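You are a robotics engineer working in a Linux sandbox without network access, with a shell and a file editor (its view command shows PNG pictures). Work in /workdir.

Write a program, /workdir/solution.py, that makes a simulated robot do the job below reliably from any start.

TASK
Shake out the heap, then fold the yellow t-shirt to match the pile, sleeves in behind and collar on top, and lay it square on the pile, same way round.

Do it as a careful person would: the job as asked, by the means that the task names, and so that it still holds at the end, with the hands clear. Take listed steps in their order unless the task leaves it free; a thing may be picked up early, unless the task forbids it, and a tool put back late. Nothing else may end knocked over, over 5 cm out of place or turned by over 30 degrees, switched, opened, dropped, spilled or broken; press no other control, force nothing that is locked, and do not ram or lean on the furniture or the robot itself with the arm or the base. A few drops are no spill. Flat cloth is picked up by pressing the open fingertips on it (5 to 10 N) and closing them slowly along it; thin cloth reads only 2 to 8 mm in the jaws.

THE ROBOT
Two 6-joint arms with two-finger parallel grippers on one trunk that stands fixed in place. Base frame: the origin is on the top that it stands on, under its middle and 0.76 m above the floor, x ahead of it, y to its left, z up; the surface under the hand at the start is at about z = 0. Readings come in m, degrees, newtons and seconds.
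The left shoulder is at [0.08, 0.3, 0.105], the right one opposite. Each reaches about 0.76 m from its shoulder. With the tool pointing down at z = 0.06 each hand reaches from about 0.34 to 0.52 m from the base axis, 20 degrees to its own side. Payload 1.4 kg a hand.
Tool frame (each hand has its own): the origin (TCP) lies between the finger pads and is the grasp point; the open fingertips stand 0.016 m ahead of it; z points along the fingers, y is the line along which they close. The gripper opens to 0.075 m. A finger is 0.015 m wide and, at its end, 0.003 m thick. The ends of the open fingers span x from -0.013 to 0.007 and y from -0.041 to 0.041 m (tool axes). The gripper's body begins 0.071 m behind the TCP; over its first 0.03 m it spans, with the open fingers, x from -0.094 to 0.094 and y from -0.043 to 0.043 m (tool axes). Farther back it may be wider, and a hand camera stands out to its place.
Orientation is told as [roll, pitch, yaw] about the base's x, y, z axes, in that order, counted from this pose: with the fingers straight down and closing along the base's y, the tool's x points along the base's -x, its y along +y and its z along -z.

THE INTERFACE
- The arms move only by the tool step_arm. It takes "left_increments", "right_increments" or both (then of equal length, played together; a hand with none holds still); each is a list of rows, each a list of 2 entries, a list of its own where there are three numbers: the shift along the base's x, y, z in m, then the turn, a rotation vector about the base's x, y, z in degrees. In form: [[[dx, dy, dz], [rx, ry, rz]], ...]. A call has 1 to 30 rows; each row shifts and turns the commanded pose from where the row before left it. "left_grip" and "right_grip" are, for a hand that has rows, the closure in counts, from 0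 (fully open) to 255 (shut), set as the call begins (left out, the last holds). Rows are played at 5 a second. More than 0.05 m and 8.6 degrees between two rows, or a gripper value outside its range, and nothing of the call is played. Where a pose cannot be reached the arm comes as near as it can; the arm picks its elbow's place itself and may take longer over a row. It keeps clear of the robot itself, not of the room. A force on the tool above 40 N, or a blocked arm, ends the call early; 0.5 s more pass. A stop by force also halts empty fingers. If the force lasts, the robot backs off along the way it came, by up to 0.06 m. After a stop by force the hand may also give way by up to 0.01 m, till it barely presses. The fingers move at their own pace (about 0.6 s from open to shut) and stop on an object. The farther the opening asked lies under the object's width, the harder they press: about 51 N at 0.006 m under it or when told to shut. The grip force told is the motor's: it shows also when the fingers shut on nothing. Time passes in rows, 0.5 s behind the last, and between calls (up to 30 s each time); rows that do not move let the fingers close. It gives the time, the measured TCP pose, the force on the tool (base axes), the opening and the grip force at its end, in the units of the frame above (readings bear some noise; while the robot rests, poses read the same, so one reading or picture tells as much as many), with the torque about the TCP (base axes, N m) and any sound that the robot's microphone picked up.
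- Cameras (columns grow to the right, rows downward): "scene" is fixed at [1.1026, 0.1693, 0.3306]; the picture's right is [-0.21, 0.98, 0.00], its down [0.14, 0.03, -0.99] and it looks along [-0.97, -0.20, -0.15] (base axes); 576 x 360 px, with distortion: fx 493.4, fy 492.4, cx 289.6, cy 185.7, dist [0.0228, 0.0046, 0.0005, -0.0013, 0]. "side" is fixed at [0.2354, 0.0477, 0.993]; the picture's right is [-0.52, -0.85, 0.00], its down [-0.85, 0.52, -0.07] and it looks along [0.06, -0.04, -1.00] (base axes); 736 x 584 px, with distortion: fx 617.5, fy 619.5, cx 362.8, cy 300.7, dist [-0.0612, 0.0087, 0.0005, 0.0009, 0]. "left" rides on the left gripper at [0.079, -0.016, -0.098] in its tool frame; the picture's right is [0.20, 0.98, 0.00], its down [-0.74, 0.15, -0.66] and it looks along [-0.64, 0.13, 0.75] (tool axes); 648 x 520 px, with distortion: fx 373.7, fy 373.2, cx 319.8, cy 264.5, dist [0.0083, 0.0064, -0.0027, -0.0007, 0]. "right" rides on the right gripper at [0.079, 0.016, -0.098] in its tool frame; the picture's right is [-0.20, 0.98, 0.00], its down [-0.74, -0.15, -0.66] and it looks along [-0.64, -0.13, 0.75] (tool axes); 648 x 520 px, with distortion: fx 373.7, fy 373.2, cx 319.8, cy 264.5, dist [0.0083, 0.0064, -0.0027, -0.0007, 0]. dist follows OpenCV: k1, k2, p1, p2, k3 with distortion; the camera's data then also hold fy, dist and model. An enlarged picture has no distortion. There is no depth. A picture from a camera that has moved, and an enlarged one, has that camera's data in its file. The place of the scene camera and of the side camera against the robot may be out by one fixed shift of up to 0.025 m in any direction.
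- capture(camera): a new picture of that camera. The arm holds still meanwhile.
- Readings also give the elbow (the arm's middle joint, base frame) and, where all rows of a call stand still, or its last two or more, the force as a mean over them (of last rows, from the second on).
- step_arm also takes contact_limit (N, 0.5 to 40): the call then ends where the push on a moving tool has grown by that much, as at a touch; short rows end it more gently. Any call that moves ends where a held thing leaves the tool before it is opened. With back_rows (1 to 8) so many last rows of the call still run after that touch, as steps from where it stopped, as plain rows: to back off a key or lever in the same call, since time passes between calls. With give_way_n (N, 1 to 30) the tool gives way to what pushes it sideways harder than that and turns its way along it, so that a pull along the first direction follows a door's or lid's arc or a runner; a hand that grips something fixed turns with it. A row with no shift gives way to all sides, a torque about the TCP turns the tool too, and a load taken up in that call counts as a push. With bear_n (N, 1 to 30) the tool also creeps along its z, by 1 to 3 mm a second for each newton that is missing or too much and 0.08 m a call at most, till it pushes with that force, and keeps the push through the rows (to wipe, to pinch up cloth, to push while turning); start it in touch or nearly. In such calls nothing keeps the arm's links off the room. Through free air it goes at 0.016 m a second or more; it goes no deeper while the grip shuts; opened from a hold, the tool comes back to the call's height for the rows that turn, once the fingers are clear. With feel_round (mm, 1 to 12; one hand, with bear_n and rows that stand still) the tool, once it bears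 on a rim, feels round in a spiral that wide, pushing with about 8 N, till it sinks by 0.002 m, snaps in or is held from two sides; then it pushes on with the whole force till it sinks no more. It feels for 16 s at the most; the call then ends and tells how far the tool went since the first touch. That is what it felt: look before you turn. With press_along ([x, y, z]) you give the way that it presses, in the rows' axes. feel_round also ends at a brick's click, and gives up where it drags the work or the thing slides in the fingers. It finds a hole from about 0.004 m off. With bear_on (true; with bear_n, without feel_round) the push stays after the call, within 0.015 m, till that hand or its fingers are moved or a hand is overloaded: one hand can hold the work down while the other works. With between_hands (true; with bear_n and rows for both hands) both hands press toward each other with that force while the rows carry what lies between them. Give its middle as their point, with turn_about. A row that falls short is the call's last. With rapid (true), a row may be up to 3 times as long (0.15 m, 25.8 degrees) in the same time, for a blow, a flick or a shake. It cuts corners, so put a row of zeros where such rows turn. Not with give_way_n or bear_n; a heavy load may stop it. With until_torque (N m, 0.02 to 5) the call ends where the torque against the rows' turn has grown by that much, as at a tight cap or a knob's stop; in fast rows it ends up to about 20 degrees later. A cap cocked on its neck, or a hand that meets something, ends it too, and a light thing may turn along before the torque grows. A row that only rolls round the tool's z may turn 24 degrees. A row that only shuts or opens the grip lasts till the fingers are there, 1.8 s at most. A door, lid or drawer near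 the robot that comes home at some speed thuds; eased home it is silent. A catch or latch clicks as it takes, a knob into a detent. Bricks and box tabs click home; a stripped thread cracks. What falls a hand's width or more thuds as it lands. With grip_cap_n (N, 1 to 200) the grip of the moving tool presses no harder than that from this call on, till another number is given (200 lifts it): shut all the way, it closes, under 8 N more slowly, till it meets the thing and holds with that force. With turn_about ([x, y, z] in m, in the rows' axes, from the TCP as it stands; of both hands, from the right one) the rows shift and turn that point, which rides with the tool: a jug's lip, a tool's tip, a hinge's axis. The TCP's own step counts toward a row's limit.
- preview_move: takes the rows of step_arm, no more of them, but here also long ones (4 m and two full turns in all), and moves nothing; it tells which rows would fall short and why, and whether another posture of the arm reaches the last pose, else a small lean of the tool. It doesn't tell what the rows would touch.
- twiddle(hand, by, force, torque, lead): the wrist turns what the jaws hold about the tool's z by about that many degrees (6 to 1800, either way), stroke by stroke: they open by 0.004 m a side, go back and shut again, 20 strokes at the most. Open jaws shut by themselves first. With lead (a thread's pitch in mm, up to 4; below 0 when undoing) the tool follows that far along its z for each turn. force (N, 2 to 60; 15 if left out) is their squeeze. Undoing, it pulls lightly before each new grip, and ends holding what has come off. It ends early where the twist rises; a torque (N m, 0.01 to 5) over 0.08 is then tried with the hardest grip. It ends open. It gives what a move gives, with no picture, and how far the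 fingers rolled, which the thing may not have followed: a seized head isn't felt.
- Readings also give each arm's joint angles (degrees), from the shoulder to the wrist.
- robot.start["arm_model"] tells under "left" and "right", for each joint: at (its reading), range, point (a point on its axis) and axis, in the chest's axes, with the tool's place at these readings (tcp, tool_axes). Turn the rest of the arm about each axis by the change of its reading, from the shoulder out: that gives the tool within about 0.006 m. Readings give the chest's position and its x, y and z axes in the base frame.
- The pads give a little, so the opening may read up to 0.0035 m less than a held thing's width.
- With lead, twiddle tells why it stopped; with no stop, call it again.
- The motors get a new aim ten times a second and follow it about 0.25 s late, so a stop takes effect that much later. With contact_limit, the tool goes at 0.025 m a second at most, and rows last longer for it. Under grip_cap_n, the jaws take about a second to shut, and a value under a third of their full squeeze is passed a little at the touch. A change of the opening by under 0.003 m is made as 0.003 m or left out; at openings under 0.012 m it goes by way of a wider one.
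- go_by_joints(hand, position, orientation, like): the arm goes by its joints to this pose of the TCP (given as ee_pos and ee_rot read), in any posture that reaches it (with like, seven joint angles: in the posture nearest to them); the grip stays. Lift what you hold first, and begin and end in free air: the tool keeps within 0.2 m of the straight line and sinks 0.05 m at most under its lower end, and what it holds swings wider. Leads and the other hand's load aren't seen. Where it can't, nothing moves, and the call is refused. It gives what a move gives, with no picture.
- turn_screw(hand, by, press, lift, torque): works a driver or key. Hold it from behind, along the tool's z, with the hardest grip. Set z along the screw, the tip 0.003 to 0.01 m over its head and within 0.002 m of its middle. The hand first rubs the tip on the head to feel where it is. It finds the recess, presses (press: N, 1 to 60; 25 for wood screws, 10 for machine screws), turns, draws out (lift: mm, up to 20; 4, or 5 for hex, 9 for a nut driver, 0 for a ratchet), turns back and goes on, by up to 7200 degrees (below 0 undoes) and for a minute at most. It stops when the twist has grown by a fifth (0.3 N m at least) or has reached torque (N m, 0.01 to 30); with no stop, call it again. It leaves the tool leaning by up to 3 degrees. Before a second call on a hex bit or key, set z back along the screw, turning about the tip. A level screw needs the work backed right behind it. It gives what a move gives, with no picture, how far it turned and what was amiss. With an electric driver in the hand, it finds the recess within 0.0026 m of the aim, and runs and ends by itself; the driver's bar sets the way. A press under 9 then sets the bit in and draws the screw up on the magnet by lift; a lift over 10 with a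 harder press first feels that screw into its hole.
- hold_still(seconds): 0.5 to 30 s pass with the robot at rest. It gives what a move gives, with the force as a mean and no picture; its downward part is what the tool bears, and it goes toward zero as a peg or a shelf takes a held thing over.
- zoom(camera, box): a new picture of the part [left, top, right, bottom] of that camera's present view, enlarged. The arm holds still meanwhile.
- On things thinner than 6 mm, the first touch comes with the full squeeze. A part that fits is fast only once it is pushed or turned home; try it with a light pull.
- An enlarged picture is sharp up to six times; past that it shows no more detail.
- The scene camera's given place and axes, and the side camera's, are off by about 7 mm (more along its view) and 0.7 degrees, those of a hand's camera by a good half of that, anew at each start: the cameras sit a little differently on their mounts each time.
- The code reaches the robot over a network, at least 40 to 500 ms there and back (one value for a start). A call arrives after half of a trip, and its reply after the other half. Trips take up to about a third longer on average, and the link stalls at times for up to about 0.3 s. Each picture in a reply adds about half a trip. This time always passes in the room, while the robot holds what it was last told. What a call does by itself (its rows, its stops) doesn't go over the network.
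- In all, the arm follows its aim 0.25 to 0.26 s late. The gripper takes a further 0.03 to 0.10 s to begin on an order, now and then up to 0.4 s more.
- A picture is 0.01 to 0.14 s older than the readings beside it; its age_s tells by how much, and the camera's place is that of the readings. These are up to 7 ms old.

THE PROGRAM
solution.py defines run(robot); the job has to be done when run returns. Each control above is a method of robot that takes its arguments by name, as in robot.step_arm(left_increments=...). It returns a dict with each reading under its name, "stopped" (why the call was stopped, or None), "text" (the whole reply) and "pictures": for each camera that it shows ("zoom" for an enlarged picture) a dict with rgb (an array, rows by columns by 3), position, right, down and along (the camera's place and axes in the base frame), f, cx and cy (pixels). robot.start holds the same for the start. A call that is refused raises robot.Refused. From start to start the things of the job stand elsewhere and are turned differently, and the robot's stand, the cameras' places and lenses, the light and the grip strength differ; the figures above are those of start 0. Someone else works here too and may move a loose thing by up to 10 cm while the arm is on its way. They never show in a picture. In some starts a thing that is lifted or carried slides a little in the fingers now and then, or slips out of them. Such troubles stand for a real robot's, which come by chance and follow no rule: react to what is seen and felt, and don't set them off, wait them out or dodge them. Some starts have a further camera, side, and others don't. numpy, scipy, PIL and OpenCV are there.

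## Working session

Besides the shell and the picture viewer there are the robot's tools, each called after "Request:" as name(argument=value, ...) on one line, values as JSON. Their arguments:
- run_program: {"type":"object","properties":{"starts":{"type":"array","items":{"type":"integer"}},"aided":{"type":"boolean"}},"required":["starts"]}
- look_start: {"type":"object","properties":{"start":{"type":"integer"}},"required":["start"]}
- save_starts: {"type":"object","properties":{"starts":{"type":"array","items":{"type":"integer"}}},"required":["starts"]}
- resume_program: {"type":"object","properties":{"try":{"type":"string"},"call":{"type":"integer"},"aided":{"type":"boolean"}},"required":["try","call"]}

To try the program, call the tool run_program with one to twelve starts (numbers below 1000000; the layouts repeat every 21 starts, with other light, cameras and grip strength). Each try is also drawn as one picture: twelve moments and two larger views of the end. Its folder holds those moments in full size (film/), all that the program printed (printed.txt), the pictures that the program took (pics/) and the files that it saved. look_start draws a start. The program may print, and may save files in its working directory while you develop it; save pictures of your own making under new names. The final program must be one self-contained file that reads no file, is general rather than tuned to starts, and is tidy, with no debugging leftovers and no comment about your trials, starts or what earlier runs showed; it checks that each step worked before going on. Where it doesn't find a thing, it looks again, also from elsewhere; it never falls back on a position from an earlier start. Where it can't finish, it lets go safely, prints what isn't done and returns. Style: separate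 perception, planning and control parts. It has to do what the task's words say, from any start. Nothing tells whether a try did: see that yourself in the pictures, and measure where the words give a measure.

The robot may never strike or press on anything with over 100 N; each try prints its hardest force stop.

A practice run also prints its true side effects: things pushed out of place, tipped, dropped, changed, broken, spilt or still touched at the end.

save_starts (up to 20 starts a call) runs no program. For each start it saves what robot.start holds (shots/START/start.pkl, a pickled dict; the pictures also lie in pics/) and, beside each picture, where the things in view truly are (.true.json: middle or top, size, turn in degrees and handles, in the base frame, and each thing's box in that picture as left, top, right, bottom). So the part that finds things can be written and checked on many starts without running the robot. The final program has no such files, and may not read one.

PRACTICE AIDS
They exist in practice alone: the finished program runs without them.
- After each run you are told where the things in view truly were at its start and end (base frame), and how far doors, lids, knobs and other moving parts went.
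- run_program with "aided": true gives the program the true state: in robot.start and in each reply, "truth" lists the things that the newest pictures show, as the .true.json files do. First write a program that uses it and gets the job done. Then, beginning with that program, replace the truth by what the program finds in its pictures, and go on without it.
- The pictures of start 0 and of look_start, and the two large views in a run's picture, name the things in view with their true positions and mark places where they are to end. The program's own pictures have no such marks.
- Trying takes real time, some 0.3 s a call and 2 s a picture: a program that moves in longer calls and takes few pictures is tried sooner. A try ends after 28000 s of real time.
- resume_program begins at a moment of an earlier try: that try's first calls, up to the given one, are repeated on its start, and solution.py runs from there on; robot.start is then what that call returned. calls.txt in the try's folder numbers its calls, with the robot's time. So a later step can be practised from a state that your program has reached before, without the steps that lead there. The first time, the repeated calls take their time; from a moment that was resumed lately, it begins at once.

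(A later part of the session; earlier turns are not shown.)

```bash
cd /workdir/dev; cat src/e_job.py
```

```text
# ======================================================================================
# The job
# ======================================================================================

PATIENCE, TIME_LIMIT = 520, 760             # till when a poor fold is done over, and till when anything is
SMOOTH = 0.09
LAY_BARS = (0.7, 0.8, 0.95, 1.15)           # how square the shirt must lie to be let go, try by try


def facing(places, turned_over=None):
    """Two places of an edge, left and right as one looks into the cloth, in the order for the left hand
    and the right one: so that the shirt is turned over or not, or as they are nearest if that is None."""
    if turned_over is None:
        turned_over = places[0][1] < places[1][1]
    return places[::-1] if turned_over else places


class Job:
    def __init__(self, robot):
        self.arms = Arms(robot)
        self.eyes = Eyes(robot, self.arms)
        self.room = self.eyes.room
        self.history = ["heap"]
        self.scene = self.back_up = self.halving_goal = self.pile = None
        self.looked_again = False

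    def patient(self):
        return self.arms.time() < PATIENCE

    def take(self, move):
        """Pinches the cloth at the move's grips, as the hands' cameras correct them. Gives the paths on
        which to carry it, or None if it is not in the hands."""
        arms, hands = self.arms, list(move.paths)
        if not arms.hover(move.paths, move.opening):
            return None
        offsets = self.eyes.offsets(self.scene, {hand: path[GRIP, :2] for hand, path in move.paths.items()})
        self.looked_again = offsets is None and not self.looked_again
        if self.looked_again:
            return None
        offsets = offsets or {hand: np.zeros(2) for hand in hands}
        grips = {hand: path[GRIP] + way(offsets[hand], 0, 0) for hand, path in move.paths.items()}
        arms.pinch(grips, LIGHT)
        if not arms.holding(hands, move.thick):
            missed = {hand: grips[hand] + way(0.01 * inward_at(self.scene, move.paths[hand][GRIP, :2]), 0, 0)
                      for hand in hands if not arms.holding([hand], move.thick)}
            arms.play({hand: [pose_of(raised(grip, 0.03))] for hand, grip in missed.items()}, move.opening + 0.01, pause=2)
            arms.pinch(missed, FIRM)
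        if not arms.holding(hands):
            arms.release({hand: path[GRIP::-1] for hand, path in move.paths.items()}, move.opening)
            return None
        sags = {hand: np.clip(arms.pose(hand).tip[2] - grip[2] - 0.006, -0.005, 0.01) for hand, grip in grips.items()}
        return {hand: path[GRIP + 1:RELEASE + 1] + move.rides * way(offsets[hand], sags[hand], 0)
                for hand, path in move.paths.items()}

    def lay_square(self, down):
        """Lays the hanging shirt on the pile, and lifts it and lays it again till it lies square. False
        if it does not, with the hands up again."""
        aim = np.zeros((3, 2))
        for bar in LAY_BARS:
            paths = aimed(down, self.room, self.pile, aim)
            held = self.arms.carry(paths)
            overhangs = find_overhangs(self.eyes.glance(PILE_TOP + FOLDED_Z), self.pile, near_side(self.pile))
            if worst_of(overhangs) < bar and held or bar == LAY_BARS[-1] and not self.patient():
                return True
            if not self.arms.carry(backward(paths)):
                break
            aim = corrected(aim, overhangs)
        return False

    def perform(self, name, move):
        """Carries out a move and looks at what came of it; False if the cloth was not taken."""
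        arms, paths = self.arms, self.take(move)
        if paths is None:
            self.scene = self.eyes.look(self.scene.z)
            return False
        up, down = parted(paths)
        exits, z = {hand: path[RELEASE:] for hand, path in move.paths.items()}, move.z
        if move.aloft == GO_ON:
            arms.carry(paths)
        elif move.aloft != AIM:
            if arms.carry(up) and move.aloft == SHAKE:
                arms.shake(list(paths))
            arms.carry(down)
        elif not (arms.carry(up) and self.lay_square(down)):
            arms.carry(backward(up))
            name, exits, z = "halve", {hand: path[GRIP::-1] for hand, path in move.paths.items()}, HALVED_Z
        arms.release(exits, move.opening)
        self.history.append(name)
        self.back_up = None if None in (self.back_up, move.flips) else self.back_up != move.flips
        self.eyes.shirt_place = (self.eyes.shirt_place + np.mean([path[0, :2] for path in exits.values()], 0)) / 2
        self.scene = self.eyes.look(z)
        return True

    def spreading_moves(self, collar):
        """The shakes that may get the shirt flatter, most promising first: (name, where and how it is held)."""
        scene, history = self.scene, self.history
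        collar_shows = collar.merit > COLLAR_SHOWS
        if collar_shows and (collar.front > FRONT_SHOWS or history[-1] != "flank"):
            self.back_up = bool(collar.front < FRONT_SHOWS)
        edges = find_edges(scene, collar) if scene.area > 0.075 else []
        if history[-1] == "draw":
            yield "ends", end_edges(scene, self.room), BY_TOP
        if edges and edges[0].merit > HEM_SHOWS and history[-2:] != ["hem"] * 2:
            yield "hem", facing(edges[0].ends, self.back_up), BY_HEM
            if self.back_up is not None and history[-1] != "flank":
                yield from (("flank", facing(side), BY_HEM) for side in flank_edges(scene, edges[0]))
        if collar_shows and "shoulders" not in history[-2:]:
            yield "shoulders", facing(shoulder_edges(scene, collar)), BY_TOP
        if "edge" not in history[-2:]:
            yield from (("edge", facing(edge.ends), BY_HEM) for edge in edges[:2])
        if history[-1] != "draw" and "tip" not in history[-4:-1]:
            yield from (("tip", facing(pair), BY_TOP) for pair in tip_edges(scene, self.room))

    def lies_open(self, collar):
        """The shirt as it lies, if it is shaken out, front up and smooth enough to fold; else None."""
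        expected = self.history[-1] == "hem" and abs(wrap(collar.frame.angle)) > 135
        if collar.merit < COLLAR_SHOWS - 0.65 * expected or collar.front < FRONT_SHOWS:
            return None
        laid = find_laid(self.scene, collar)
        smooth = laid.rumpled < SMOOTH + 0.025 * self.history[-5:].count("hem")
        return laid if smooth and laid.whole > 0.94 and laid.length > 0.37 and laid.waist > 0.105 else None

    def moves(self):
        """The moves that may bring the job on from how the shirt lies, best first, each with its name."""
        scene, room, last = self.scene, self.room, self.history[-1]
        corners, favoured = corners_of(scene), vec(*{"heap": (0, 0), "draw": (-4, 5)}.get(last, (-4, -5)))
        collar = find_collar(scene)
        if last == "halve":
            halved = find_halved(scene, self.halving_goal.angle)
            if well_halved(halved, self.patient()):
                self.pile = self.eyes.find_pile(scene)
                yield "wrap", plan_wrap(room, halved, self.pile)
        if last in ("halve", "wrap"):
            corners += collar_tips(collar) if collar.merit > 2.2 else []
            favoured = -6 * (self.pile if last == "wrap" else self.halving_goal).axes[0]
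        elif last != "heap":
            laid = self.lies_open(collar)
            if laid:
                self.halving_goal = halving_place(room, laid)
                yield "halve", plan_halve(room, laid, self.halving_goal)
            for name, places, hold in self.spreading_moves(collar):
                yield name, plan_shake(scene, room, places, hold)
        yield "draw", plan_draw(scene, room, corners, favoured, GO_ON if last == "heap" else SHAKE)

    def done(self):
        """Whether the shirt lies neatly folded and square on the pile."""
        if self.history[-1] != "wrap" or self.scene.z < PILE_TOP:
            return False
        return untidiness(find_package(self.eyes.inspect(self.scene), self.pile.angle), self.pile) < 1

    def do(self):
        self.scene, misses = self.eyes.look(survey=True), 0
        while not self.done():
            if self.arms.time() > (PATIENCE if self.history[-1] == "wrap" else TIME_LIMIT):
                raise Unfinished("the t-shirt does not lie neatly on the pile")
            moves = (option for option in self.moves() if option[1])
            choice = next(itertools.islice(moves, misses // 2, None), None)
            if choice is None and not misses:
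                raise Unfinished("the hands cannot get at the t-shirt")
            misses = 0 if choice is None or self.perform(*choice) else misses + 1


def run(robot):
    job = Job(robot)
    try:
        job.do()
    except Unfinished as reason:
        print("Not done:", reason)
```

```bash
cd /workdir/dev; cat src/a_geometry.py; cat src/d_control.py
```

```text
"""Shake out a heaped t-shirt, fold it like those on the pile and lay it on the pile.

The parts, in order: geometry, the arms' model, perception, planning, control and the job.
Lengths are in metres and angles in degrees, in the base frame unless told otherwise.
"""
import itertools
import math
from collections import namedtuple

import cv2
import numpy as np
from scipy import ndimage, optimize
from scipy.spatial.transform import Rotation


# ======================================================================================
# Geometry
# ======================================================================================

def vec(*values):
    return np.array(values, float)


def unit(angle):
    return vec(math.cos(math.radians(angle)), math.sin(math.radians(angle)))


def angle_of(v):
    return math.degrees(math.atan2(v[1], v[0]))


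def wrap(angle):
    return (angle + 180.0) % 360.0 - 180.0


def at(xy, z):
    return vec(xy[0], xy[1], z)


def norm(v):
    return np.linalg.norm(v, axis=-1)


def about(axis, angle):
    """Rotation matrices about x, y or z (0, 1, 2), one for each angle."""
    a = np.radians(np.asarray(angle, float))
    i, j = (axis + 1) % 3, (axis + 2) % 3
    m = np.zeros(a.shape + (3, 3))
    m[..., axis, axis] = 1
    m[..., i, i] = m[..., j, j] = np.cos(a)
    m[..., j, i] = np.sin(a)
    m[..., i, j] = -np.sin(a)
    return m


def resample(points, step):
    """Evenly spaced points along a polyline."""
    points = np.asarray(points, float)
    run_length = np.r_[0, np.cumsum(norm(np.diff(points, axis=0)))]
    s = np.linspace(0, run_length[-1], max(2, int(run_length[-1] / step) + 1))
    return np.stack([np.interp(s, run_length, c) for c in points.T], -1)


class Frame:
    """A place and a direction on the table: u runs along the direction, t to its left."""

    def __init__(self, origin, angle):
        self.origin, self.angle = np.asarray(origin, float), float(angle)
        self.axes = np.stack([unit(angle), unit(angle + 90)])

    def world(self, ut):
        return self.origin + np.asarray(ut, float) @ self.axes

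    def local(self, xy):
        return (np.asarray(xy, float) - self.origin) @ self.axes.T

    def ahead(self, u):
        return Frame(self.world((u, 0)), self.angle)


# ======================================================================================
# The arms' model
# ======================================================================================

HANDS = ("left", "right")
SIDE, OTHER_HAND = {"left": 1, "right": -1}, {"left": "right", "right": "left"}
BASE = {hand: vec(0.06, 0.3 * SIDE[hand]) for hand in HANDS}
POST = vec(-0.04, 0)
DOWN = np.diag([-1.0, 1.0, -1.0])
TIP = vec(-0.003, 0, 0.016)                 # the fingertips, from the TCP (tool axes)
CAMERA, CAMERA_SLANT = vec(0.082, 0, -0.114), 40     # from the fingertips; its lean toward them
WRIST_TO_TIP = vec(0.041, 0, 0.1823)
SHOULDER, UPPER_ARM, FOREARM, WRIST_LINK, ELBOW_BEND = (0.02, 0.105), 0.264, 0.2522, 0.074, 13.75
FULL_REACH = 0.71
JOINT_LIMITS = np.array([[-140, 140], [-80, 118], [24, 170], [-88, 88], [-88, 88], [-118, 118]])
LOOK_JOINTS = {"left": vec(34, -16, 92, 82, -53, -112), "right": vec(-34, -16, 92, 82, 53, 112)}

# Balls (x, y, z, radius) that stand for the upper arm, the forearm, the wrist and the gripper.
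ARM_BALLS = (
    [(-0.15, 0, 0, 0.036), (-0.1, 0, 0, 0.036), (-0.05, 0, 0, 0.036), (0, 0.038, 0, 0.038), (0, -0.038, 0, 0.038)],
    [(-0.2, 0.035, 0.04, 0.03), (-0.2, -0.035, 0.04, 0.03), (-0.155, 0, 0.04, 0.034), (-0.11, 0, 0.038, 0.036),
     (-0.06, 0, 0.012, 0.032), (-0.005, 0.035, 0, 0.022), (-0.005, -0.035, 0, 0.022)],
    [(-0.025, 0, 0.076, 0.026), (0.015, 0, 0.09, 0.019), (0, 0, 0.035, 0.024)],
    [(-0.041, 0, -0.158, 0.025), (-0.041, 0, -0.117, 0.025), (-0.1, 0, -0.104, 0.015), (-0.01, 0.042, -0.092, 0.013),
     (-0.01, -0.042, -0.092, 0.013), (-0.045, 0.022, -0.048, 0.01), (-0.045, -0.022, -0.048, 0.01),
     (0, 0.02, -0.01, 0.012), (0, -0.02, -0.01, 0.012), (0.04, 0, -0.11, 0.012), (0.086, 0, -0.117, 0.02)])
BALL_RADII = np.array([ball[3] for part in ARM_BALLS for ball in part])

Pose = namedtuple("Pose", "tip rot")


def attitude(heading, tilt=0.0, roll=0.0):
    """The tool's axes. The fingers close across the heading; tilt leans them along it."""
    return about(2, heading) @ about(1, -np.asarray(tilt)) @ about(0, roll) @ DOWN


def bearing(hand, point):
    return angle_of(point[:2] - BASE[hand])


def joints_for(hand, tip, rot):
    """Joint angles for one pose or an array of them, and how far they are from their limits."""
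    wrist = tip - rot @ WRIST_TO_TIP
    dx, dy = wrist[..., 0] - BASE[hand][0], wrist[..., 1] - BASE[hand][1]
    swing, radius = np.degrees(np.arctan2(dy, dx)), np.hypot(dx, dy)
    local = about(2, -swing) @ rot
    yaw = np.degrees(np.arcsin(np.clip(local[..., 1, 2], -1, 1)))
    pitch = np.arctan2(-local[..., 2, 2], local[..., 0, 2])
    rest = about(2, -yaw) @ about(1, -np.degrees(pitch)) @ local
    roll = np.degrees(np.arctan2(rest[..., 2, 1], rest[..., 1, 1]))
    out = radius - WRIST_LINK * np.cos(pitch) - SHOULDER[0]
    up = wrist[..., 2] + WRIST_LINK * np.sin(pitch) - SHOULDER[1]
    cosine = (out ** 2 + up ** 2 - UPPER_ARM ** 2 - FOREARM ** 2) / (2 * UPPER_ARM * FOREARM)
    bend = np.arccos(np.clip(cosine, -1, 1))
    shoulder = np.degrees(np.arctan2(out, up)
                          - np.arctan2(FOREARM * np.sin(bend), UPPER_ARM + FOREARM * np.cos(bend)))
    elbow = np.degrees(bend) + ELBOW_BEND
    q = np.stack([swing, shoulder, elbow, np.degrees(pitch) + 90 - shoulder - elbow, yaw, roll], -1)
    margin = np.minimum(q - JOINT_LIMITS[:, 0], JOINT_LIMITS[:, 1] - q).min(-1)
    margin = np.where(cosine > 1, -15 - 50 * (cosine - 1), margin)
    outward = tip[..., :2] - BASE[hand]
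    wrist_ahead = (dx * outward[..., 0] + dy * outward[..., 1]) / norm(outward)
    return q, np.minimum(margin, 1000 * (wrist_ahead - 0.07))


def links(hand, q):
    """The places and axes of the elbow's, the forearm's and the wrist's far ends, and the tool's pose."""
    swing, shoulder, elbow, flex, yaw, roll = np.moveaxis(q, -1, 0)
    place = at(BASE[hand], 0) + about(2, swing) @ vec(SHOULDER[0], 0, SHOULDER[1])
    frames = []
    for length, pitch in ((UPPER_ARM, shoulder - 90), (FOREARM, shoulder + elbow - ELBOW_BEND - 90),
                          (WRIST_LINK, shoulder + elbow + flex - 90)):
        axes = about(2, swing) @ about(1, pitch)
        place = place + length * axes[..., 0]
        frames.append(Pose(place, axes))
    rot = axes @ about(2, yaw) @ about(0, roll) @ about(1, 90)
    return frames + [Pose(place + rot @ WRIST_TO_TIP, rot)]


def balls(hand, tip, rot):
    """The middles of the balls that stand for an arm, in the order of BALL_RADII."""
    frames = links(hand, joints_for(hand, tip, rot)[0])[:3] + [Pose(tip, rot)]
    return np.concatenate([place[..., None, :] + np.array(part)[:, :3] @ np.swapaxes(axes, -1, -2)
                           for (place, axes), part in zip(frames, ARM_BALLS)], -2)


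def clearance(left, right):
    """The gap between the two arms, from their balls."""
    gaps = norm(left[..., :, None, :] - right[..., None, :, :]) - BALL_RADII[:, None] - BALL_RADII
    return gaps.min((-1, -2))


def from_foot(hand, point):
    return np.hypot(norm(point[..., :2] - BASE[hand]), np.maximum(point[..., 2] - 0.09, 0))


def strain(hand, tip, rot, floor=0.0):
    """Zero for a pose that is well in reach, with the gripper's body clear of the arms' feet,
    of the post between the arms and of what lies under it; else how far the pose is from that."""
    camera = tip + rot @ CAMERA
    body = tip + rot @ vec(-0.02, 0, -0.12)
    lowest = tip[..., 2] - 0.087 * rot[..., 2, 2] - 0.094 * np.abs(rot[..., 2, 0]) - 0.043 * np.abs(rot[..., 2, 1])
    intrusion = np.maximum.reduce([0.125 - from_foot(hand, camera), 0.16 - from_foot(hand, body),
                                   0.1 - from_foot(OTHER_HAND[hand], camera), 0.13 - from_foot(OTHER_HAND[hand], body),
                                   0.085 - norm(camera[..., :2] - POST),
                                   0.13 - norm(body[..., :2] - POST),
                                   floor + 0.004 - lowest])
    return np.maximum(4 - joints_for(hand, tip, rot)[1], 0) + 300 * np.maximum(intrusion, 0)


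def leant(hand, tip, rot):
    """The pose, with the tool leant toward or away from the arm's foot by as little as it needs."""
    if joints_for(hand, tip, rot)[1] >= 4:
        return Pose(tip, rot)
    b = bearing(hand, tip)
    leans = np.arange(-40, 141.0)
    rots = about(2, b) @ about(1, -leans) @ about(2, -b) @ rot
    return Pose(tip, rots[(np.minimum(joints_for(hand, tip, rots)[1], 4) - 0.01 * np.abs(leans)).argmax()])


def highest(hand, place, wished):
    """The wished height, or as much of it as the arm reaches over that place."""
    out = norm(place - BASE[hand]) - SHOULDER[0]
    return min(wished, SHOULDER[1] + math.sqrt(max(FULL_REACH ** 2 - (out + 0.02) ** 2, 0.0)))


def finger_bodies(pose, opening):
    """Points whose convex hulls hold the two fingers and the front of the gripper."""
    sections = ((0.0185, (-0.013, 0.009), 0.005), (-0.05, (-0.022, 0.019), 0.021), (-0.07, (-0.025, 0.021), 0.024))
    parts = [[(x, side * (opening / 2 + y), z) for z, xs, wide in sections for x in xs for y in (-0.002, wide)]
             for side in (1, -1)]
    parts.append([(x, y, z) for x in (-0.02, 0.024) for y in (-0.047, 0.047) for z in (-0.069, -0.085)])
    return [pose.tip + (np.array(part) - TIP) @ pose.rot.T for part in parts]


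def arm_bodies(hand, pose):
    """Points whose convex hulls hold an arm's links, its gripper and its camera."""
    elbow, flex, wrist, _ = (link.tip for link in links(hand, joints_for(hand, *pose)[0]))
    shoulder = at(BASE[hand], SHOULDER[1])
    palm, camera = (pose.tip + pose.rot @ p for p in (vec(0, 0, -0.1), CAMERA))
    ball = np.array([d for d in np.ndindex(3, 3, 3) if d != (1, 1, 1)]) - 1.0
    ball /= norm(ball)[:, None]
    rods = ((shoulder, elbow, 0.06), (elbow, flex, 0.06), (flex, wrist, 0.06), (wrist, palm, 0.065),
            (palm, camera, 0.03))
    return [np.vstack([start + radius * ball, end + radius * ball]) for start, end, radius in rods]


# ======================================================================================
# Control
# ======================================================================================

STILL = [[0, 0, 0], [0, 0, 0]]
LIGHT, FIRM, PINCH_DEPTH, EMPTY = 6, 8, 0.008, 0.0008
STROKE = (0.03, 0, -0.07)


class Unfinished(Exception):
    """The job cannot be carried on."""


class Arms:
    """Moves the two arms and keeps their latest readings."""

    def __init__(self, robot):
        self.robot, self.reading = robot, robot.start

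    def pose(self, hand):
        rot = Rotation.from_euler("xyz", self.reading[hand + "_ee_rot"], degrees=True).as_matrix() @ DOWN
        return Pose(np.array(self.reading[hand + "_ee_pos"]) + rot @ TIP, rot)

    def time(self):
        return self.reading["time_s"]

    def opening(self, hand):
        return self.reading[hand + "_grip_width"]

    def holding(self, hands, thick=0):
        return all(self.opening(hand) > max(thick, EMPTY) for hand in hands)

    def step(self, rows, opening=None, **options):
        """Plays rows for one hand or both; False if something stopped them."""
        if opening is not None:
            options.update({hand + "_grip": round(255 * (1 - opening / 0.075)) for hand in rows})
        for first in range(0, len(next(iter(rows.values()))), 30):
            self.reading = self.robot.step_arm(**{hand + "_increments": rows[hand][first:first + 30]
                                                  for hand in rows}, **options)
            if self.reading["stopped"]:
                return False
        return True

    def play(self, paths, opening=None, rapid=False, pause=0):
        """Goes through poses, one row for each unless the step to it is too long for that."""
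        longest, widest = (0.11, 22) if rapid else (0.049, 8.4)
        rows = {hand: [STILL] * pause for hand in paths}
        here = {hand: self.pose(hand) for hand in paths}
        for poses in zip(*paths.values()):
            steps = {}
            for hand, pose in zip(paths, poses):
                steps[hand] = (pose.tip - pose.rot @ TIP - here[hand].tip + here[hand].rot @ TIP,
                               Rotation.from_matrix(pose.rot @ here[hand].rot.T).as_rotvec(degrees=True))
                here[hand] = pose
            count = max(1, *(math.ceil(max(norm(d) / longest, norm(w) / widest)) for d, w in steps.values()))
            for hand, (d, w) in steps.items():
                rows[hand] += [[(d / count).tolist(), (w / count).tolist()]] * count
        return self.step(rows, opening, **({"rapid": True} if rapid else {}))

    def travel(self, goals, opening=None):
        """Goes briskly through free air to each hand's poses in turn, with the joints turning evenly."""
        paths = {hand: [] for hand in goals}
        here = {hand: self.pose(hand) for hand in goals}
        for poses in zip(*goals.values()):
            ends = {hand: (joints_for(hand, *here[hand])[0], joints_for(hand, *pose)[0])
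                    for hand, pose in zip(goals, poses)}
            count = max(math.ceil(max(np.abs(b - a).max() / 15, norm(pose.tip - here[hand].tip) / 0.07))
                        for (hand, (a, b)), pose in zip(ends.items(), poses))
            for (hand, (a, b)), pose in zip(ends.items(), poses):
                lowest = min(here[hand].tip[2], pose.tip[2], 0.13)
                for q in np.linspace(a, b, count + 1)[1:-1]:
                    tip, rot = links(hand, q)[-1]
                    paths[hand].append(leant(hand, at(tip, max(tip[2], lowest)), rot))
                paths[hand].append(pose)
                here[hand] = pose
        return self.play(paths, opening, rapid=True)

    def park(self):
        """Raises both hands, shut, to where their cameras look down on the table."""
        goals = {hand: [links(hand, LOOK_JOINTS[hand])[-1]] for hand in HANDS}
        for _ in range(2):
            away = {hand: poses for hand, poses in goals.items()
                    if norm(self.pose(hand).tip - poses[0].tip) > 0.03 or self.opening(hand) > 0.005}
            if away:
                self.travel(away, 0.0)

    def arrived(self, poses, within):
        return all(norm(self.pose(hand).tip - pose.tip) < within for hand, pose in poses.items())

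    def hover(self, paths, opening):
        """Brings the open fingers over the paths' grips; False if they do not get there."""
        goals = {hand: [leant(hand, *pose_of(w)) for w in path[:GRIP]] for hand, path in paths.items()}
        over = {hand: poses[-1] for hand, poses in goals.items()}
        for hand in set(HANDS) - set(paths):
            goals[hand] = [standing_by(hand, paths[OTHER_HAND[hand]])] * GRIP
        self.travel(goals, opening)
        if not self.arrived(over, 0.03):
            self.play({hand: [pose] for hand, pose in over.items()})
        return self.arrived(over, 0.03)

    def pinch(self, grips, force):
        """Presses the fingertips on the cloth and closes them along it."""
        near = {hand: pose_of(raised(grip, 0.014)) for hand, grip in grips.items()}
        for _ in range(2):
            self.play({hand: [pose] for hand, pose in near.items()})
            if all(norm((self.pose(hand).tip - pose.tip)[:2]) < 0.005 for hand, pose in near.items()):
                break
        for _ in range(6):
            before = {hand: self.pose(hand).tip[2] for hand in grips}
            self.step({hand: [STILL] * 4 for hand in grips}, bear_n=force, press_along=[0, 0, -1])
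            if all(before[hand] - self.pose(hand).tip[2] < 0.005 for hand in grips):
                break
        self.step({hand: [[[0, 0, -PINCH_DEPTH], [0, 0, 0]]] + [STILL] * 3 for hand in grips}, 0.0)

    def carry(self, paths):
        """Carries the cloth through waypoints for as long as either hand has it; False if a hand
        loses it or does not arrive."""
        paths = {hand: [leant(hand, *pose_of(w)) for w in path] for hand, path in paths.items()}
        for _ in range(3):
            self.play(paths)
            if self.arrived({hand: path[-1] for hand, path in paths.items()}, 0.02):
                return self.holding(paths)
            if not any(self.holding([hand]) for hand in paths):
                break
            gaps = sum(norm([pose.tip for pose in path] - self.pose(hand).tip) for hand, path in paths.items())
            paths = {hand: path[gaps.argmin():] for hand, path in paths.items()}
        return False

    def shake(self, hands):
        stroke = vec(*STROKE)
        rows = [[stroke.tolist(), [0, 0, 0]], STILL, [(-stroke).tolist(), [0, 0, 0]], STILL] * 2
        return self.step({hand: rows for hand in hands}, rapid=True) and self.holding(hands)

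    def release(self, ways, bite):
        """Opens the fingers a little and draws them out of the cloth. Each hand's waypoints tell the
        way, as from the first of them."""
        paths = {}
        for hand, out in ways.items():
            start = self.pose(hand)
            paths[hand] = [start] * 3 + [leant(hand, start.tip + w[:3] - out[0, :3], attitude(*w[3:])) for w in out[1:]]
        self.play(paths, max(0.026, 0.7 * bite))
        for _ in range(2):
            if not self.arrived({hand: path[-1] for hand, path in paths.items()}, 0.04):
                self.play({hand: path[3:] for hand, path in paths.items()})


class Eyes:
    """Takes the pictures and keeps what they have taught about the room and the fixed camera."""

    def __init__(self, robot, arms):
        self.robot, self.arms = robot, arms
        self.fixed = ["side"] if "side" in robot.start["pictures"] else []
        self.shift = np.zeros(2)
        self.shirt_place = vec(0.3, 0)
        self.room = Room()

    def view(self, camera):
        picture = self.robot.capture(camera=camera)["pictures"][camera]
        bodies = []
        for hand in HANDS:
            bodies += finger_bodies(self.arms.pose(hand), self.arms.opening(hand))
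            if hand != camera:
                bodies += arm_bodies(hand, self.arms.pose(hand))
        return View(camera, picture, bodies, self.shift if camera == "side" else (0, 0))

    def look(self, z=CLOTH_Z, survey=False):
        """The table as it is now, with the hands out of the way, for cloth at this height."""
        self.arms.park()
        views = [self.view(camera) for camera in self.fixed]
        scene = Scene(views, self.shirt_place, z)
        if survey or not scene.whole():
            views = views + [self.view(hand) for hand in HANDS]
            if not survey:
                align(views, self.shirt_place, z)
            wider = Scene(views, self.shirt_place, z)
            if z < PILE_TOP:
                self.room.learn(wider)
            scene = scene if scene.whole() else wider
        if scene.shirt is None:
            raise Unfinished("the yellow t-shirt is not to be seen")
        if z > PILE_TOP and not self.room.ground(scene.centre):
            return self.look(z - PILE_TOP)
        if z < PILE_TOP:
            self.room.learn(scene)
        self.shirt_place = scene.centre
        return scene

    def glance(self, z):
        """What the fixed camera shows past the arms as they stand."""
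        return Scene([self.view(camera) for camera in self.fixed], self.shirt_place, z)

    def peer(self, target, distance):
        """The table round a point, as a hand's camera sees it from above and from so far."""
        poses = {hand: viewpoint(hand, target, distance) for hand in HANDS}
        hand = min(HANDS, key=lambda hand: poses[hand][1])
        self.arms.travel({hand: [poses[hand][0]]}, 0.075)
        views = [self.view(hand)]
        self.arms.step({hand: [STILL] * 3}, 0.0)
        views.append(self.view(hand))
        self.arms.park()
        return Scene(views, target[:2], target[2])

    def inspect(self, scene):
        """The shirt of a scene as the one camera shows it that sees the most of its outline."""
        scenes = [Scene(scene.views[:len(self.fixed)], scene.centre, scene.z)]
        if not scenes[0].whole():
            scenes.append(self.peer(at(scene.centre, scene.z), 0.3))
        return max((s for s in scenes if s.shirt is not None), key=lambda s: s.seen.mean(), default=scene)

    def pile_sightings(self, scene):
        """Ever more laborious looks at the pile: from the fixed camera, also with the arms swung out of
        its way, and then from a hand's camera, first from afar and then from close by."""
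        views = scene.views[:len(self.fixed)]
        pile = find_pile(Scene(views, self.shirt_place))
        yield pile
        if pile is not None:
            hand = min(HANDS, key=lambda hand: norm(pile.frame.origin - BASE[hand]))
            self.arms.travel({hand: [links(hand, LOOK_JOINTS[hand] * (-0.4, 1, 1, 1, 1, 1))[-1]]})
            yield find_pile(Scene(views + self.glance(CLOTH_Z).views, self.shirt_place))
            self.arms.park()
        for place in [self.room.pile_place()] + [Frame((0.1, 0), angle).world((0.45, 0)) for angle in (40, -40, 0)]:
            pile = None if place is None else find_pile(self.peer(at(place, PILE_TOP), 0.43))
            if pile is not None:
                yield find_pile(self.peer(at(pile.frame.world(FOLDED_MIDDLE), PILE_TOP), 0.24))
                yield pile

    def find_pile(self, scene):
        """The frame of the pile's top shirt."""
        for pile in self.pile_sightings(scene):
            if pile is not None and pile.sure and pile.seen > 0.6 and pile.misfit < 0.005:
                self.room.learn_pile(pile.frame)
                return pile.frame
        raise Unfinished("the pile is not to be seen")

    def offsets(self, scene, places):
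        """Where each hovering hand's camera finds the cloth, from where the scene has it, or None if
        the cloth there does not look as it did. What a wrong height may feign is left out."""
        offsets, misfits = {}, []
        for hand, place in places.items():
            view = self.view(hand)
            offset, misfit = offset_seen(scene, view, place, np.interp(norm(place - BASE[hand]), (0.4, 0.6), (0.002, 0.009)))
            sight = (place - view.position[:2]) / view.position[2]
            feigned = np.clip(offset @ sight / (1 + sight @ sight), -0.012, 0.012) * sight
            offsets[hand] = offset - feigned if misfit < 0.0085 else np.zeros(2)
            misfits.append(misfit if norm(offset) < 0.048 else 1)
        if min(misfits) > 0.007 or max(misfits) > 0.0095:
            return None
        if scene.views[0].name == "side" and scene.z == CLOTH_Z:
            self.shift = self.shift + 0.4 * np.clip(np.mean(list(offsets.values()), 0), -0.02, 0.02)
        return offsets
```

```bash
cd /workdir/dev; sed -n 1,340p src/b_perception.py
```

```text
# ======================================================================================
# Perception
# ======================================================================================

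CELL = 0.002                                # the maps' grid; rows run along x, columns along y
MAP_ORIGIN, MAP_SHAPE = vec(-0.1, -0.7), (540, 700)
CLOTH_Z, HALVED_Z, FOLDED_Z = 0.004, 0.009, 0.022    # how high the cloth's edges lie, fold by fold

# Half the shirt's outline: u from the collar's tips toward the hem, t from the middle.
TOP_EDGE = [(0.015, 0), (0.012, 0.035), (0.0, 0.054), (0.010, 0.064), (0.037, 0.137)]
SLEEVE = [(0.037, 0.137), (0.066, 0.195), (0.102, 0.252), (0.188, 0.207), (0.185, 0.168)]
BODY = [(0.185, 0.168), (0.45, 0.153), (0.45, 0)]
SHIRT_LENGTH, HEM_HALF = BODY[1]
FOLDED = TOP_EDGE[:4] + [(0.022, 0.093), (0.213, 0.083), (0.222, 0.074), (0.223, 0)]
FOLDED_LENGTH, FOLDED_WIDTH, PILE_TOP = 0.223, 0.186, 0.042
FOLDED_MIDDLE = vec(FOLDED_LENGTH / 2, 0)

COLLAR_SHOWS, FRONT_SHOWS, HEM_SHOWS = 2.65, 0.048, 1.4
PILE_BERTH = 0.035

UNSEEN, OTHER, TABLE, SHIRT, PILE_BLUE, PILE_GREEN = range(6)


def mirrored(half):
    """Both halves of an outline that begins or ends on the middle line."""
    half = np.array(half, float)
    return np.vstack([half[::-1] * (1, -1), half])


SHIRT_OUTLINE = resample(mirrored(TOP_EDGE + SLEEVE[1:] + BODY[1:]), 0.006)
FOLDED_OUTLINE = resample(mirrored(FOLDED), 0.006)


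def cell_of(xy):
    return (np.asarray(xy) - MAP_ORIGIN) / CELL


def place_of(cells):
    return np.asarray(cells) * CELL + MAP_ORIGIN


MAP_PLACES = place_of(np.moveaxis(np.indices(MAP_SHAPE), 0, -1)).astype(np.float32)


def sample(grid, xy):
    """A map's values at these places."""
    cells = np.moveaxis(cell_of(xy), -1, 0)
    return ndimage.map_coordinates(grid, cells, order=1, mode="nearest", output=np.float32)


def disc(radius):
    return cv2.getStructuringElement(cv2.MORPH_ELLIPSE, (2 * radius + 1,) * 2)


def grown(mask, radius):
    return cv2.dilate(mask.astype(np.uint8), disc(radius)) > 0


def opened(mask, radius):
    return cv2.morphologyEx(mask.astype(np.uint8), cv2.MORPH_OPEN, disc(radius)) > 0


def closed(mask, radius):
    return cv2.morphologyEx(mask.astype(np.uint8), cv2.MORPH_CLOSE, disc(radius)) > 0


def depth_in(mask):
    """The distance from a mask's border in cells: positive inside, negative outside."""
    inside = cv2.distanceTransform(mask.astype(np.uint8), cv2.DIST_L2, 5)
    outside = cv2.distanceTransform((~mask).astype(np.uint8), cv2.DIST_L2, 5)
    return np.clip(np.where(mask, inside - 0.5, 0.5 - outside), -1e3, 1e3)


def border_of(mask):
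    """The outer border of a mask's largest patch, as (row, column), in order."""
    contours = cv2.findContours(mask.astype(np.uint8), cv2.RETR_EXTERNAL, cv2.CHAIN_APPROX_NONE)[0]
    return max(contours, key=cv2.contourArea)[:, 0, ::-1].astype(float)


def classify(rgb):
    """What each pixel shows, by its colour against the grey of the table."""
    log = np.log(cv2.GaussianBlur(rgb, (0, 0), 0.7).astype(np.float32) + 6)
    red, yellow, light = log[..., 0] - log[..., 1], log[..., 1] - log[..., 2], log[..., 1]
    grey = (np.abs(red) < 0.15) & (yellow > -0.22) & (yellow < 0.12) & (light > math.log(95))
    if grey.mean() > 0.03:
        red, yellow = red - np.median(red[grey]), yellow - np.median(yellow[grey])
    labels = np.full(light.shape, OTHER, np.uint8)
    labels[(np.abs(red) < 0.09) & (red + yellow < 0.13) & (yellow > -0.14)] = TABLE
    labels[(red < -0.2) & (yellow < -0.1)] = PILE_BLUE
    labels[(red < -0.17) & (yellow > 0.05)] = PILE_GREEN
    labels[(yellow > 0.58) & (red > 0.02) & (red < 0.5) & (yellow > 1.9 * red)] = SHIRT
    return labels


class View:
    """One picture, with the geometry that lays it on the table."""

    def __init__(self, name, picture, bodies=(), shift=(0, 0)):
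        self.name, self.rgb = name, picture["rgb"]
        self.position = np.asarray(picture["position"], float)
        self.axes = np.array([picture[k] for k in ("right", "down", "along")], float)
        self.focal = vec(picture["f"], picture.get("fy") or picture["f"])
        self.centre = vec(picture["cx"], picture["cy"])
        dist = picture.get("dist")
        self.dist = np.zeros(5) if dist is None else np.asarray(dist, float)
        self.labels = classify(self.rgb)
        self.hide(bodies)
        self.position = self.position + at(shift, 0)

    def hide(self, bodies):
        """Marks as unseen what the robot's parts may cover, unless it is plainly cloth, and what is dark near them."""
        cover = np.zeros(self.labels.shape, np.uint8)
        for body in bodies:
            body = body[(body - self.position) @ self.axes[2] > 0.02]
            if len(body) > 2:
                cv2.fillConvexPoly(cover, cv2.convexHull(self.pixels(body).astype(np.int32)), 1)
        light = self.rgb.max(2)
        dark = light < 0.45 * np.median(light[self.labels == TABLE]) if (self.labels == TABLE).any() else False
        near = depth_in(cover > 0) > -25
        self.labels[(self.labels < SHIRT) & ((cover > 0) | near & dark)] = UNSEEN

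    def camera(self, change=None):
        """The camera's place and axes after a small turn (degrees) and shift."""
        if change is None:
            return self.position, self.axes
        turn = Rotation.from_rotvec(change[:3], degrees=True).as_matrix()
        return self.position + change[3:], self.axes @ turn.T

    def pixels(self, points, change=None):
        position, axes = self.camera(change)
        d = (points - position) @ axes.T
        depth = np.maximum(d[..., 2], 1e-3)
        x, y = np.clip(d[..., 0] / depth, -3, 3), np.clip(d[..., 1] / depth, -3, 3)
        k1, k2, p1, p2, _ = self.dist
        r2 = x * x + y * y
        scale = 1 + k1 * r2 + k2 * r2 * r2
        return np.stack([x * scale + 2 * p1 * x * y + p2 * (r2 + 2 * x * x),
                         y * scale + 2 * p2 * x * y + p1 * (r2 + 2 * y * y)], -1) * self.focal + self.centre

    def rays(self, pixels):
        matrix = np.array([[self.focal[0], 0, self.centre[0]], [0, self.focal[1], self.centre[1]], [0, 0, 1]])
        flat = cv2.undistortPoints(np.asarray(pixels, float).reshape(-1, 1, 2), matrix, self.dist)[:, 0]
        return np.c_[flat, np.ones(len(flat))]

    def ground(self, rays, z, change=None):
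        position, axes = self.camera(change)
        d = rays @ axes
        return position + d * ((z - position[2]) / np.minimum(d[:, 2], -0.05))[:, None]

    def laid(self, image, z, smooth=False):
        """An image of this picture's size, laid on the map at this height."""
        step = 10
        coarse = place_of(np.moveaxis(np.indices(np.array(MAP_SHAPE) // step), 0, -1) * step + (step - 1) / 2)
        uv = self.pixels(np.dstack([coarse, np.full(coarse.shape[:2], z)])).astype(np.float32)
        uv = cv2.resize(uv, MAP_SHAPE[::-1], interpolation=cv2.INTER_LINEAR)
        return cv2.remap(image, uv[..., 0], uv[..., 1], cv2.INTER_LINEAR if smooth else cv2.INTER_NEAREST)

    def steepness(self):
        """For each cell of the map, the sine of the angle under which the camera sees it."""
        return self.position[2] / np.hypot(norm(MAP_PLACES - self.position[:2]), self.position[2])


def patch_near(mask, place, least_area):
    """The patch of a mask that lies nearest to a place, or None."""
    count, index, stats, centres = cv2.connectedComponentsWithStats(opened(mask, 1).astype(np.uint8))
    large = [k for k in range(1, count) if stats[k, cv2.CC_STAT_AREA] * CELL ** 2 >= least_area]
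    if not large:
        return None
    return index == min(large, key=lambda k: norm(place_of(centres[k, ::-1]) - place))


def shirt_in(labels, place):
    """The shirt's silhouette on a map of labels: the yellow patch near the place, holes filled."""
    patch = patch_near(closed(labels == SHIRT, 2), place, 0.006)
    if patch is None or norm(MAP_PLACES[patch].mean(0) - place) > 0.42:
        return None
    return ndimage.binary_fill_holes(patch)


def align(views, place, z):
    """Corrects the hand cameras' poses so that all views agree on the shirt's outline."""
    marks = []
    for view in views:
        labels = view.laid(view.labels, z)
        shirt = shirt_in(labels, place)
        if shirt is None:
            continue
        known = ~grown(labels == UNSEEN, 3)
        border = border_of(shirt).astype(int)
        border = border[known[tuple(border.T)]][::4]
        if len(border) > 15:
            rays = view.rays(view.pixels(np.c_[place_of(border), np.full(len(border), z)]))
            marks.append((view, rays, depth_in(shirt) * CELL, known.astype(np.float32)))
    loose = [view for view, *_ in marks if view.name in HANDS]
    if len(marks) < 2:
        return
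    spread = vec(2.5, 2.5, 2.5, 0.006, 0.006, 0.006)

    def misfit(x, scale):
        change = {view: x[6 * k:6 * k + 6] * spread for k, view in enumerate(loose)}
        terms = [x]
        for view, rays, _, _ in marks:
            points = view.ground(rays, z, change.get(view))
            for other, _, depth, known in marks:
                if other is not view:
                    position, axes = other.camera(change.get(other))
                    seen_at = other.ground((points - position) @ axes.T, z)[:, :2]
                    gap = (sample(depth, seen_at) - CELL / 2) / scale
                    terms.append(np.arctan(gap) * sample(known, seen_at))
        return np.concatenate(terms)

    x = np.zeros(6 * len(loose))
    for scale in (0.02, 0.005):
        x = optimize.least_squares(misfit, x + 1e-3, args=(scale,), max_nfev=10,
                                   jac=lambda x, scale: slopes(misfit, x, scale)).x
    for k, view in enumerate(loose):
        view.position, view.axes = view.camera(x[6 * k:6 * k + 6] * spread)


def slopes(function, x, *args):
    here = function(x, *args)
    return np.stack([(function(x + 0.02 * e, *args) - here) / 0.02 for e in np.eye(len(x))], -1)


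class Scene:
    """The views of one moment, merged into a map of the table."""

    def __init__(self, views, place, z=CLOTH_Z):
        self.views, self.z = views, z
        self.labels, self.light = self.merged(z)
        self.shirt = shirt_in(self.labels, place)
        if self.shirt is not None:
            self.depth = depth_in(self.shirt) * CELL
            self.points = MAP_PLACES[self.shirt].astype(float)
            self.centre, self.area = self.points.mean(0), len(self.points) * CELL ** 2
            self.border = place_of(border_of(self.shirt))
            self.seen = sample(grown(self.labels == UNSEEN, 3), self.border) < 0.5

    def merged(self, z):
        """Labels and brightness at this height, each cell from the view that sees it best."""
        labels, light = np.zeros(MAP_SHAPE, np.uint8), np.zeros(MAP_SHAPE, np.float32)
        best = np.zeros(MAP_SHAPE)
        for view in self.views:
            own = view.laid(view.labels, z)
            merit = np.where(own == UNSEEN, 0, view.steepness() + (view.name == "side"))
            better = merit > best
            labels[better], best[better] = own[better], merit[better]
            light[better] = view.laid(view.rgb.mean(2).astype(np.float32), z, smooth=True)[better]
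        return labels, light

    def whole(self):
        return self.shirt is not None and self.seen.mean() > 0.985


def smooth_border(scene):
    """The silhouette's border in even steps of one cell."""
    border = ndimage.gaussian_filter1d(scene.border, 1.0, axis=0, mode="wrap")
    return resample(np.vstack([border, border[:1]]), CELL)[:-1]


Corner = namedtuple("Corner", "merit place edges")


def corners_of(scene, reach=0.028):
    """The silhouette's sharp corners, each with the directions of its two edges."""
    border, n = smooth_border(scene), int(reach / CELL)
    back, ahead = np.roll(border, n, 0) - border, np.roll(border, -n, 0) - border
    cosine = (back * ahead).sum(1) / (norm(back) * norm(ahead) + 1e-9)
    crooked = np.zeros(len(border))
    for sign, chord in ((1, back), (-1, ahead)):
        for k in range(3, n - 1, 2):
            d = np.roll(border, sign * k, 0) - border
            off = np.abs(d[:, 0] * chord[:, 1] - d[:, 1] * chord[:, 0]) / (norm(chord) + 1e-9)
            crooked = np.maximum(crooked, off)
    convex = sample(scene.depth, border + (back + ahead) / 3) > 0
    seen = sample(grown(scene.labels == UNSEEN, 4), border) < 0.5
    merit = np.minimum(cosine, 0.05) - 90 * crooked + 6 * norm(border - scene.centre)
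    peaks = (cosine == ndimage.maximum_filter1d(cosine, n, mode="wrap")) & (cosine > -0.7) & convex & seen
    return [Corner(merit[i], border[i], (angle_of(back[i]), angle_of(ahead[i]))) for i in np.flatnonzero(peaks)]


Collar = namedtuple("Collar", "frame merit front")


def inward_along(scene, border):
    """For each place of the silhouette's border, the direction into the cloth."""
    onward = np.roll(border, -2, 0) - np.roll(border, 2, 0)
    inward = onward[:, ::-1] * (1, -1) / (norm(onward)[:, None] + 1e-9)
    return inward * np.sign(np.mean(sample(scene.depth, border + 0.006 * inward)))


def find_collar(scene):
    """The stretch of the silhouette's border that is most like the collar: a hollow arc between
    two tips, with a seam behind it."""
    border, shade = smooth_border(scene), shade_of(scene.light, scene.shirt)
    inward = inward_along(scene, border)
    middle = (np.roll(border, 6, 0) + np.roll(border, -6, 0)) / 2
    pointed = np.clip(((middle - border) * inward).sum(1) / 0.005, 0, 1)
    seams = np.array([sample(shade, border + d * inward) for d in np.arange(0.009, 0.0165, 0.0015)])
    best = (-math.inf, None)
    for length in range(34, 64, 2):
        index = (np.arange(len(border))[:, None] + np.arange(length + 1)) % len(border)
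        arcs = border[index] - border[index[:, :1]]
        width = norm(arcs[:, -1])[:, None] + 1e-9
        along = arcs[:, -1] / width
        across = along[:, ::-1] * (1, -1)
        across *= np.sign((across * inward[index[:, length // 2]]).sum(1))[:, None]
        bow = 1 - (2 * np.einsum("npi,ni->np", arcs, along) / width - 1) ** 2
        offset = np.einsum("npi,ni->np", arcs, across)
        hollow = (offset * bow).sum(1) / ((bow * bow).sum(1) + 1e-9)
        rough = (offset - hollow[:, None] * bow).std(1)
        seam = np.percentile(seams[:, index[:, 7:-7]], 35, axis=2).max(0)
        merit = (np.clip(seam / 0.03, -1, 1.3) + np.minimum(hollow / 0.01, 1) - np.maximum(hollow - 0.022, 0) / 0.01
                 + 0.6 * (pointed[index[:, 0]] + pointed[index[:, -1]]) - rough / 0.003)
        i = merit.argmax()
        if merit[i] > best[0]:
            best = (merit[i], Frame(border[index[i, [0, -1]]].mean(0), angle_of(across[i])))
    merit, frame = best
    return Collar(frame, merit, neckline_strength(shade, frame))


def collar_tips(collar):
    frame = collar.frame
    return [Corner(collar.merit, frame.world((0.01, side * 0.054)), (frame.angle, frame.angle - side * 90))
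            for side in (1, -1)]


# A straight stretch of the border. merit: how like the hem it is; ends: left and right, looking into the cloth.
Edge = namedtuple("Edge", "merit ends")


def find_edges(scene, collar):
    """The border's straight stretches of about the hem's length, the one most like the hem first."""
    border, shade = smooth_border(scene), shade_of(scene.light, scene.shirt)
    inward = inward_along(scene, border)
    polygon = cv2.approxPolyDP(border.astype(np.float32), 0.006, True)[:, 0]
    edges = []
    for first, last in itertools.permutations([norm(border - p).argmin() for p in polygon], 2):
```

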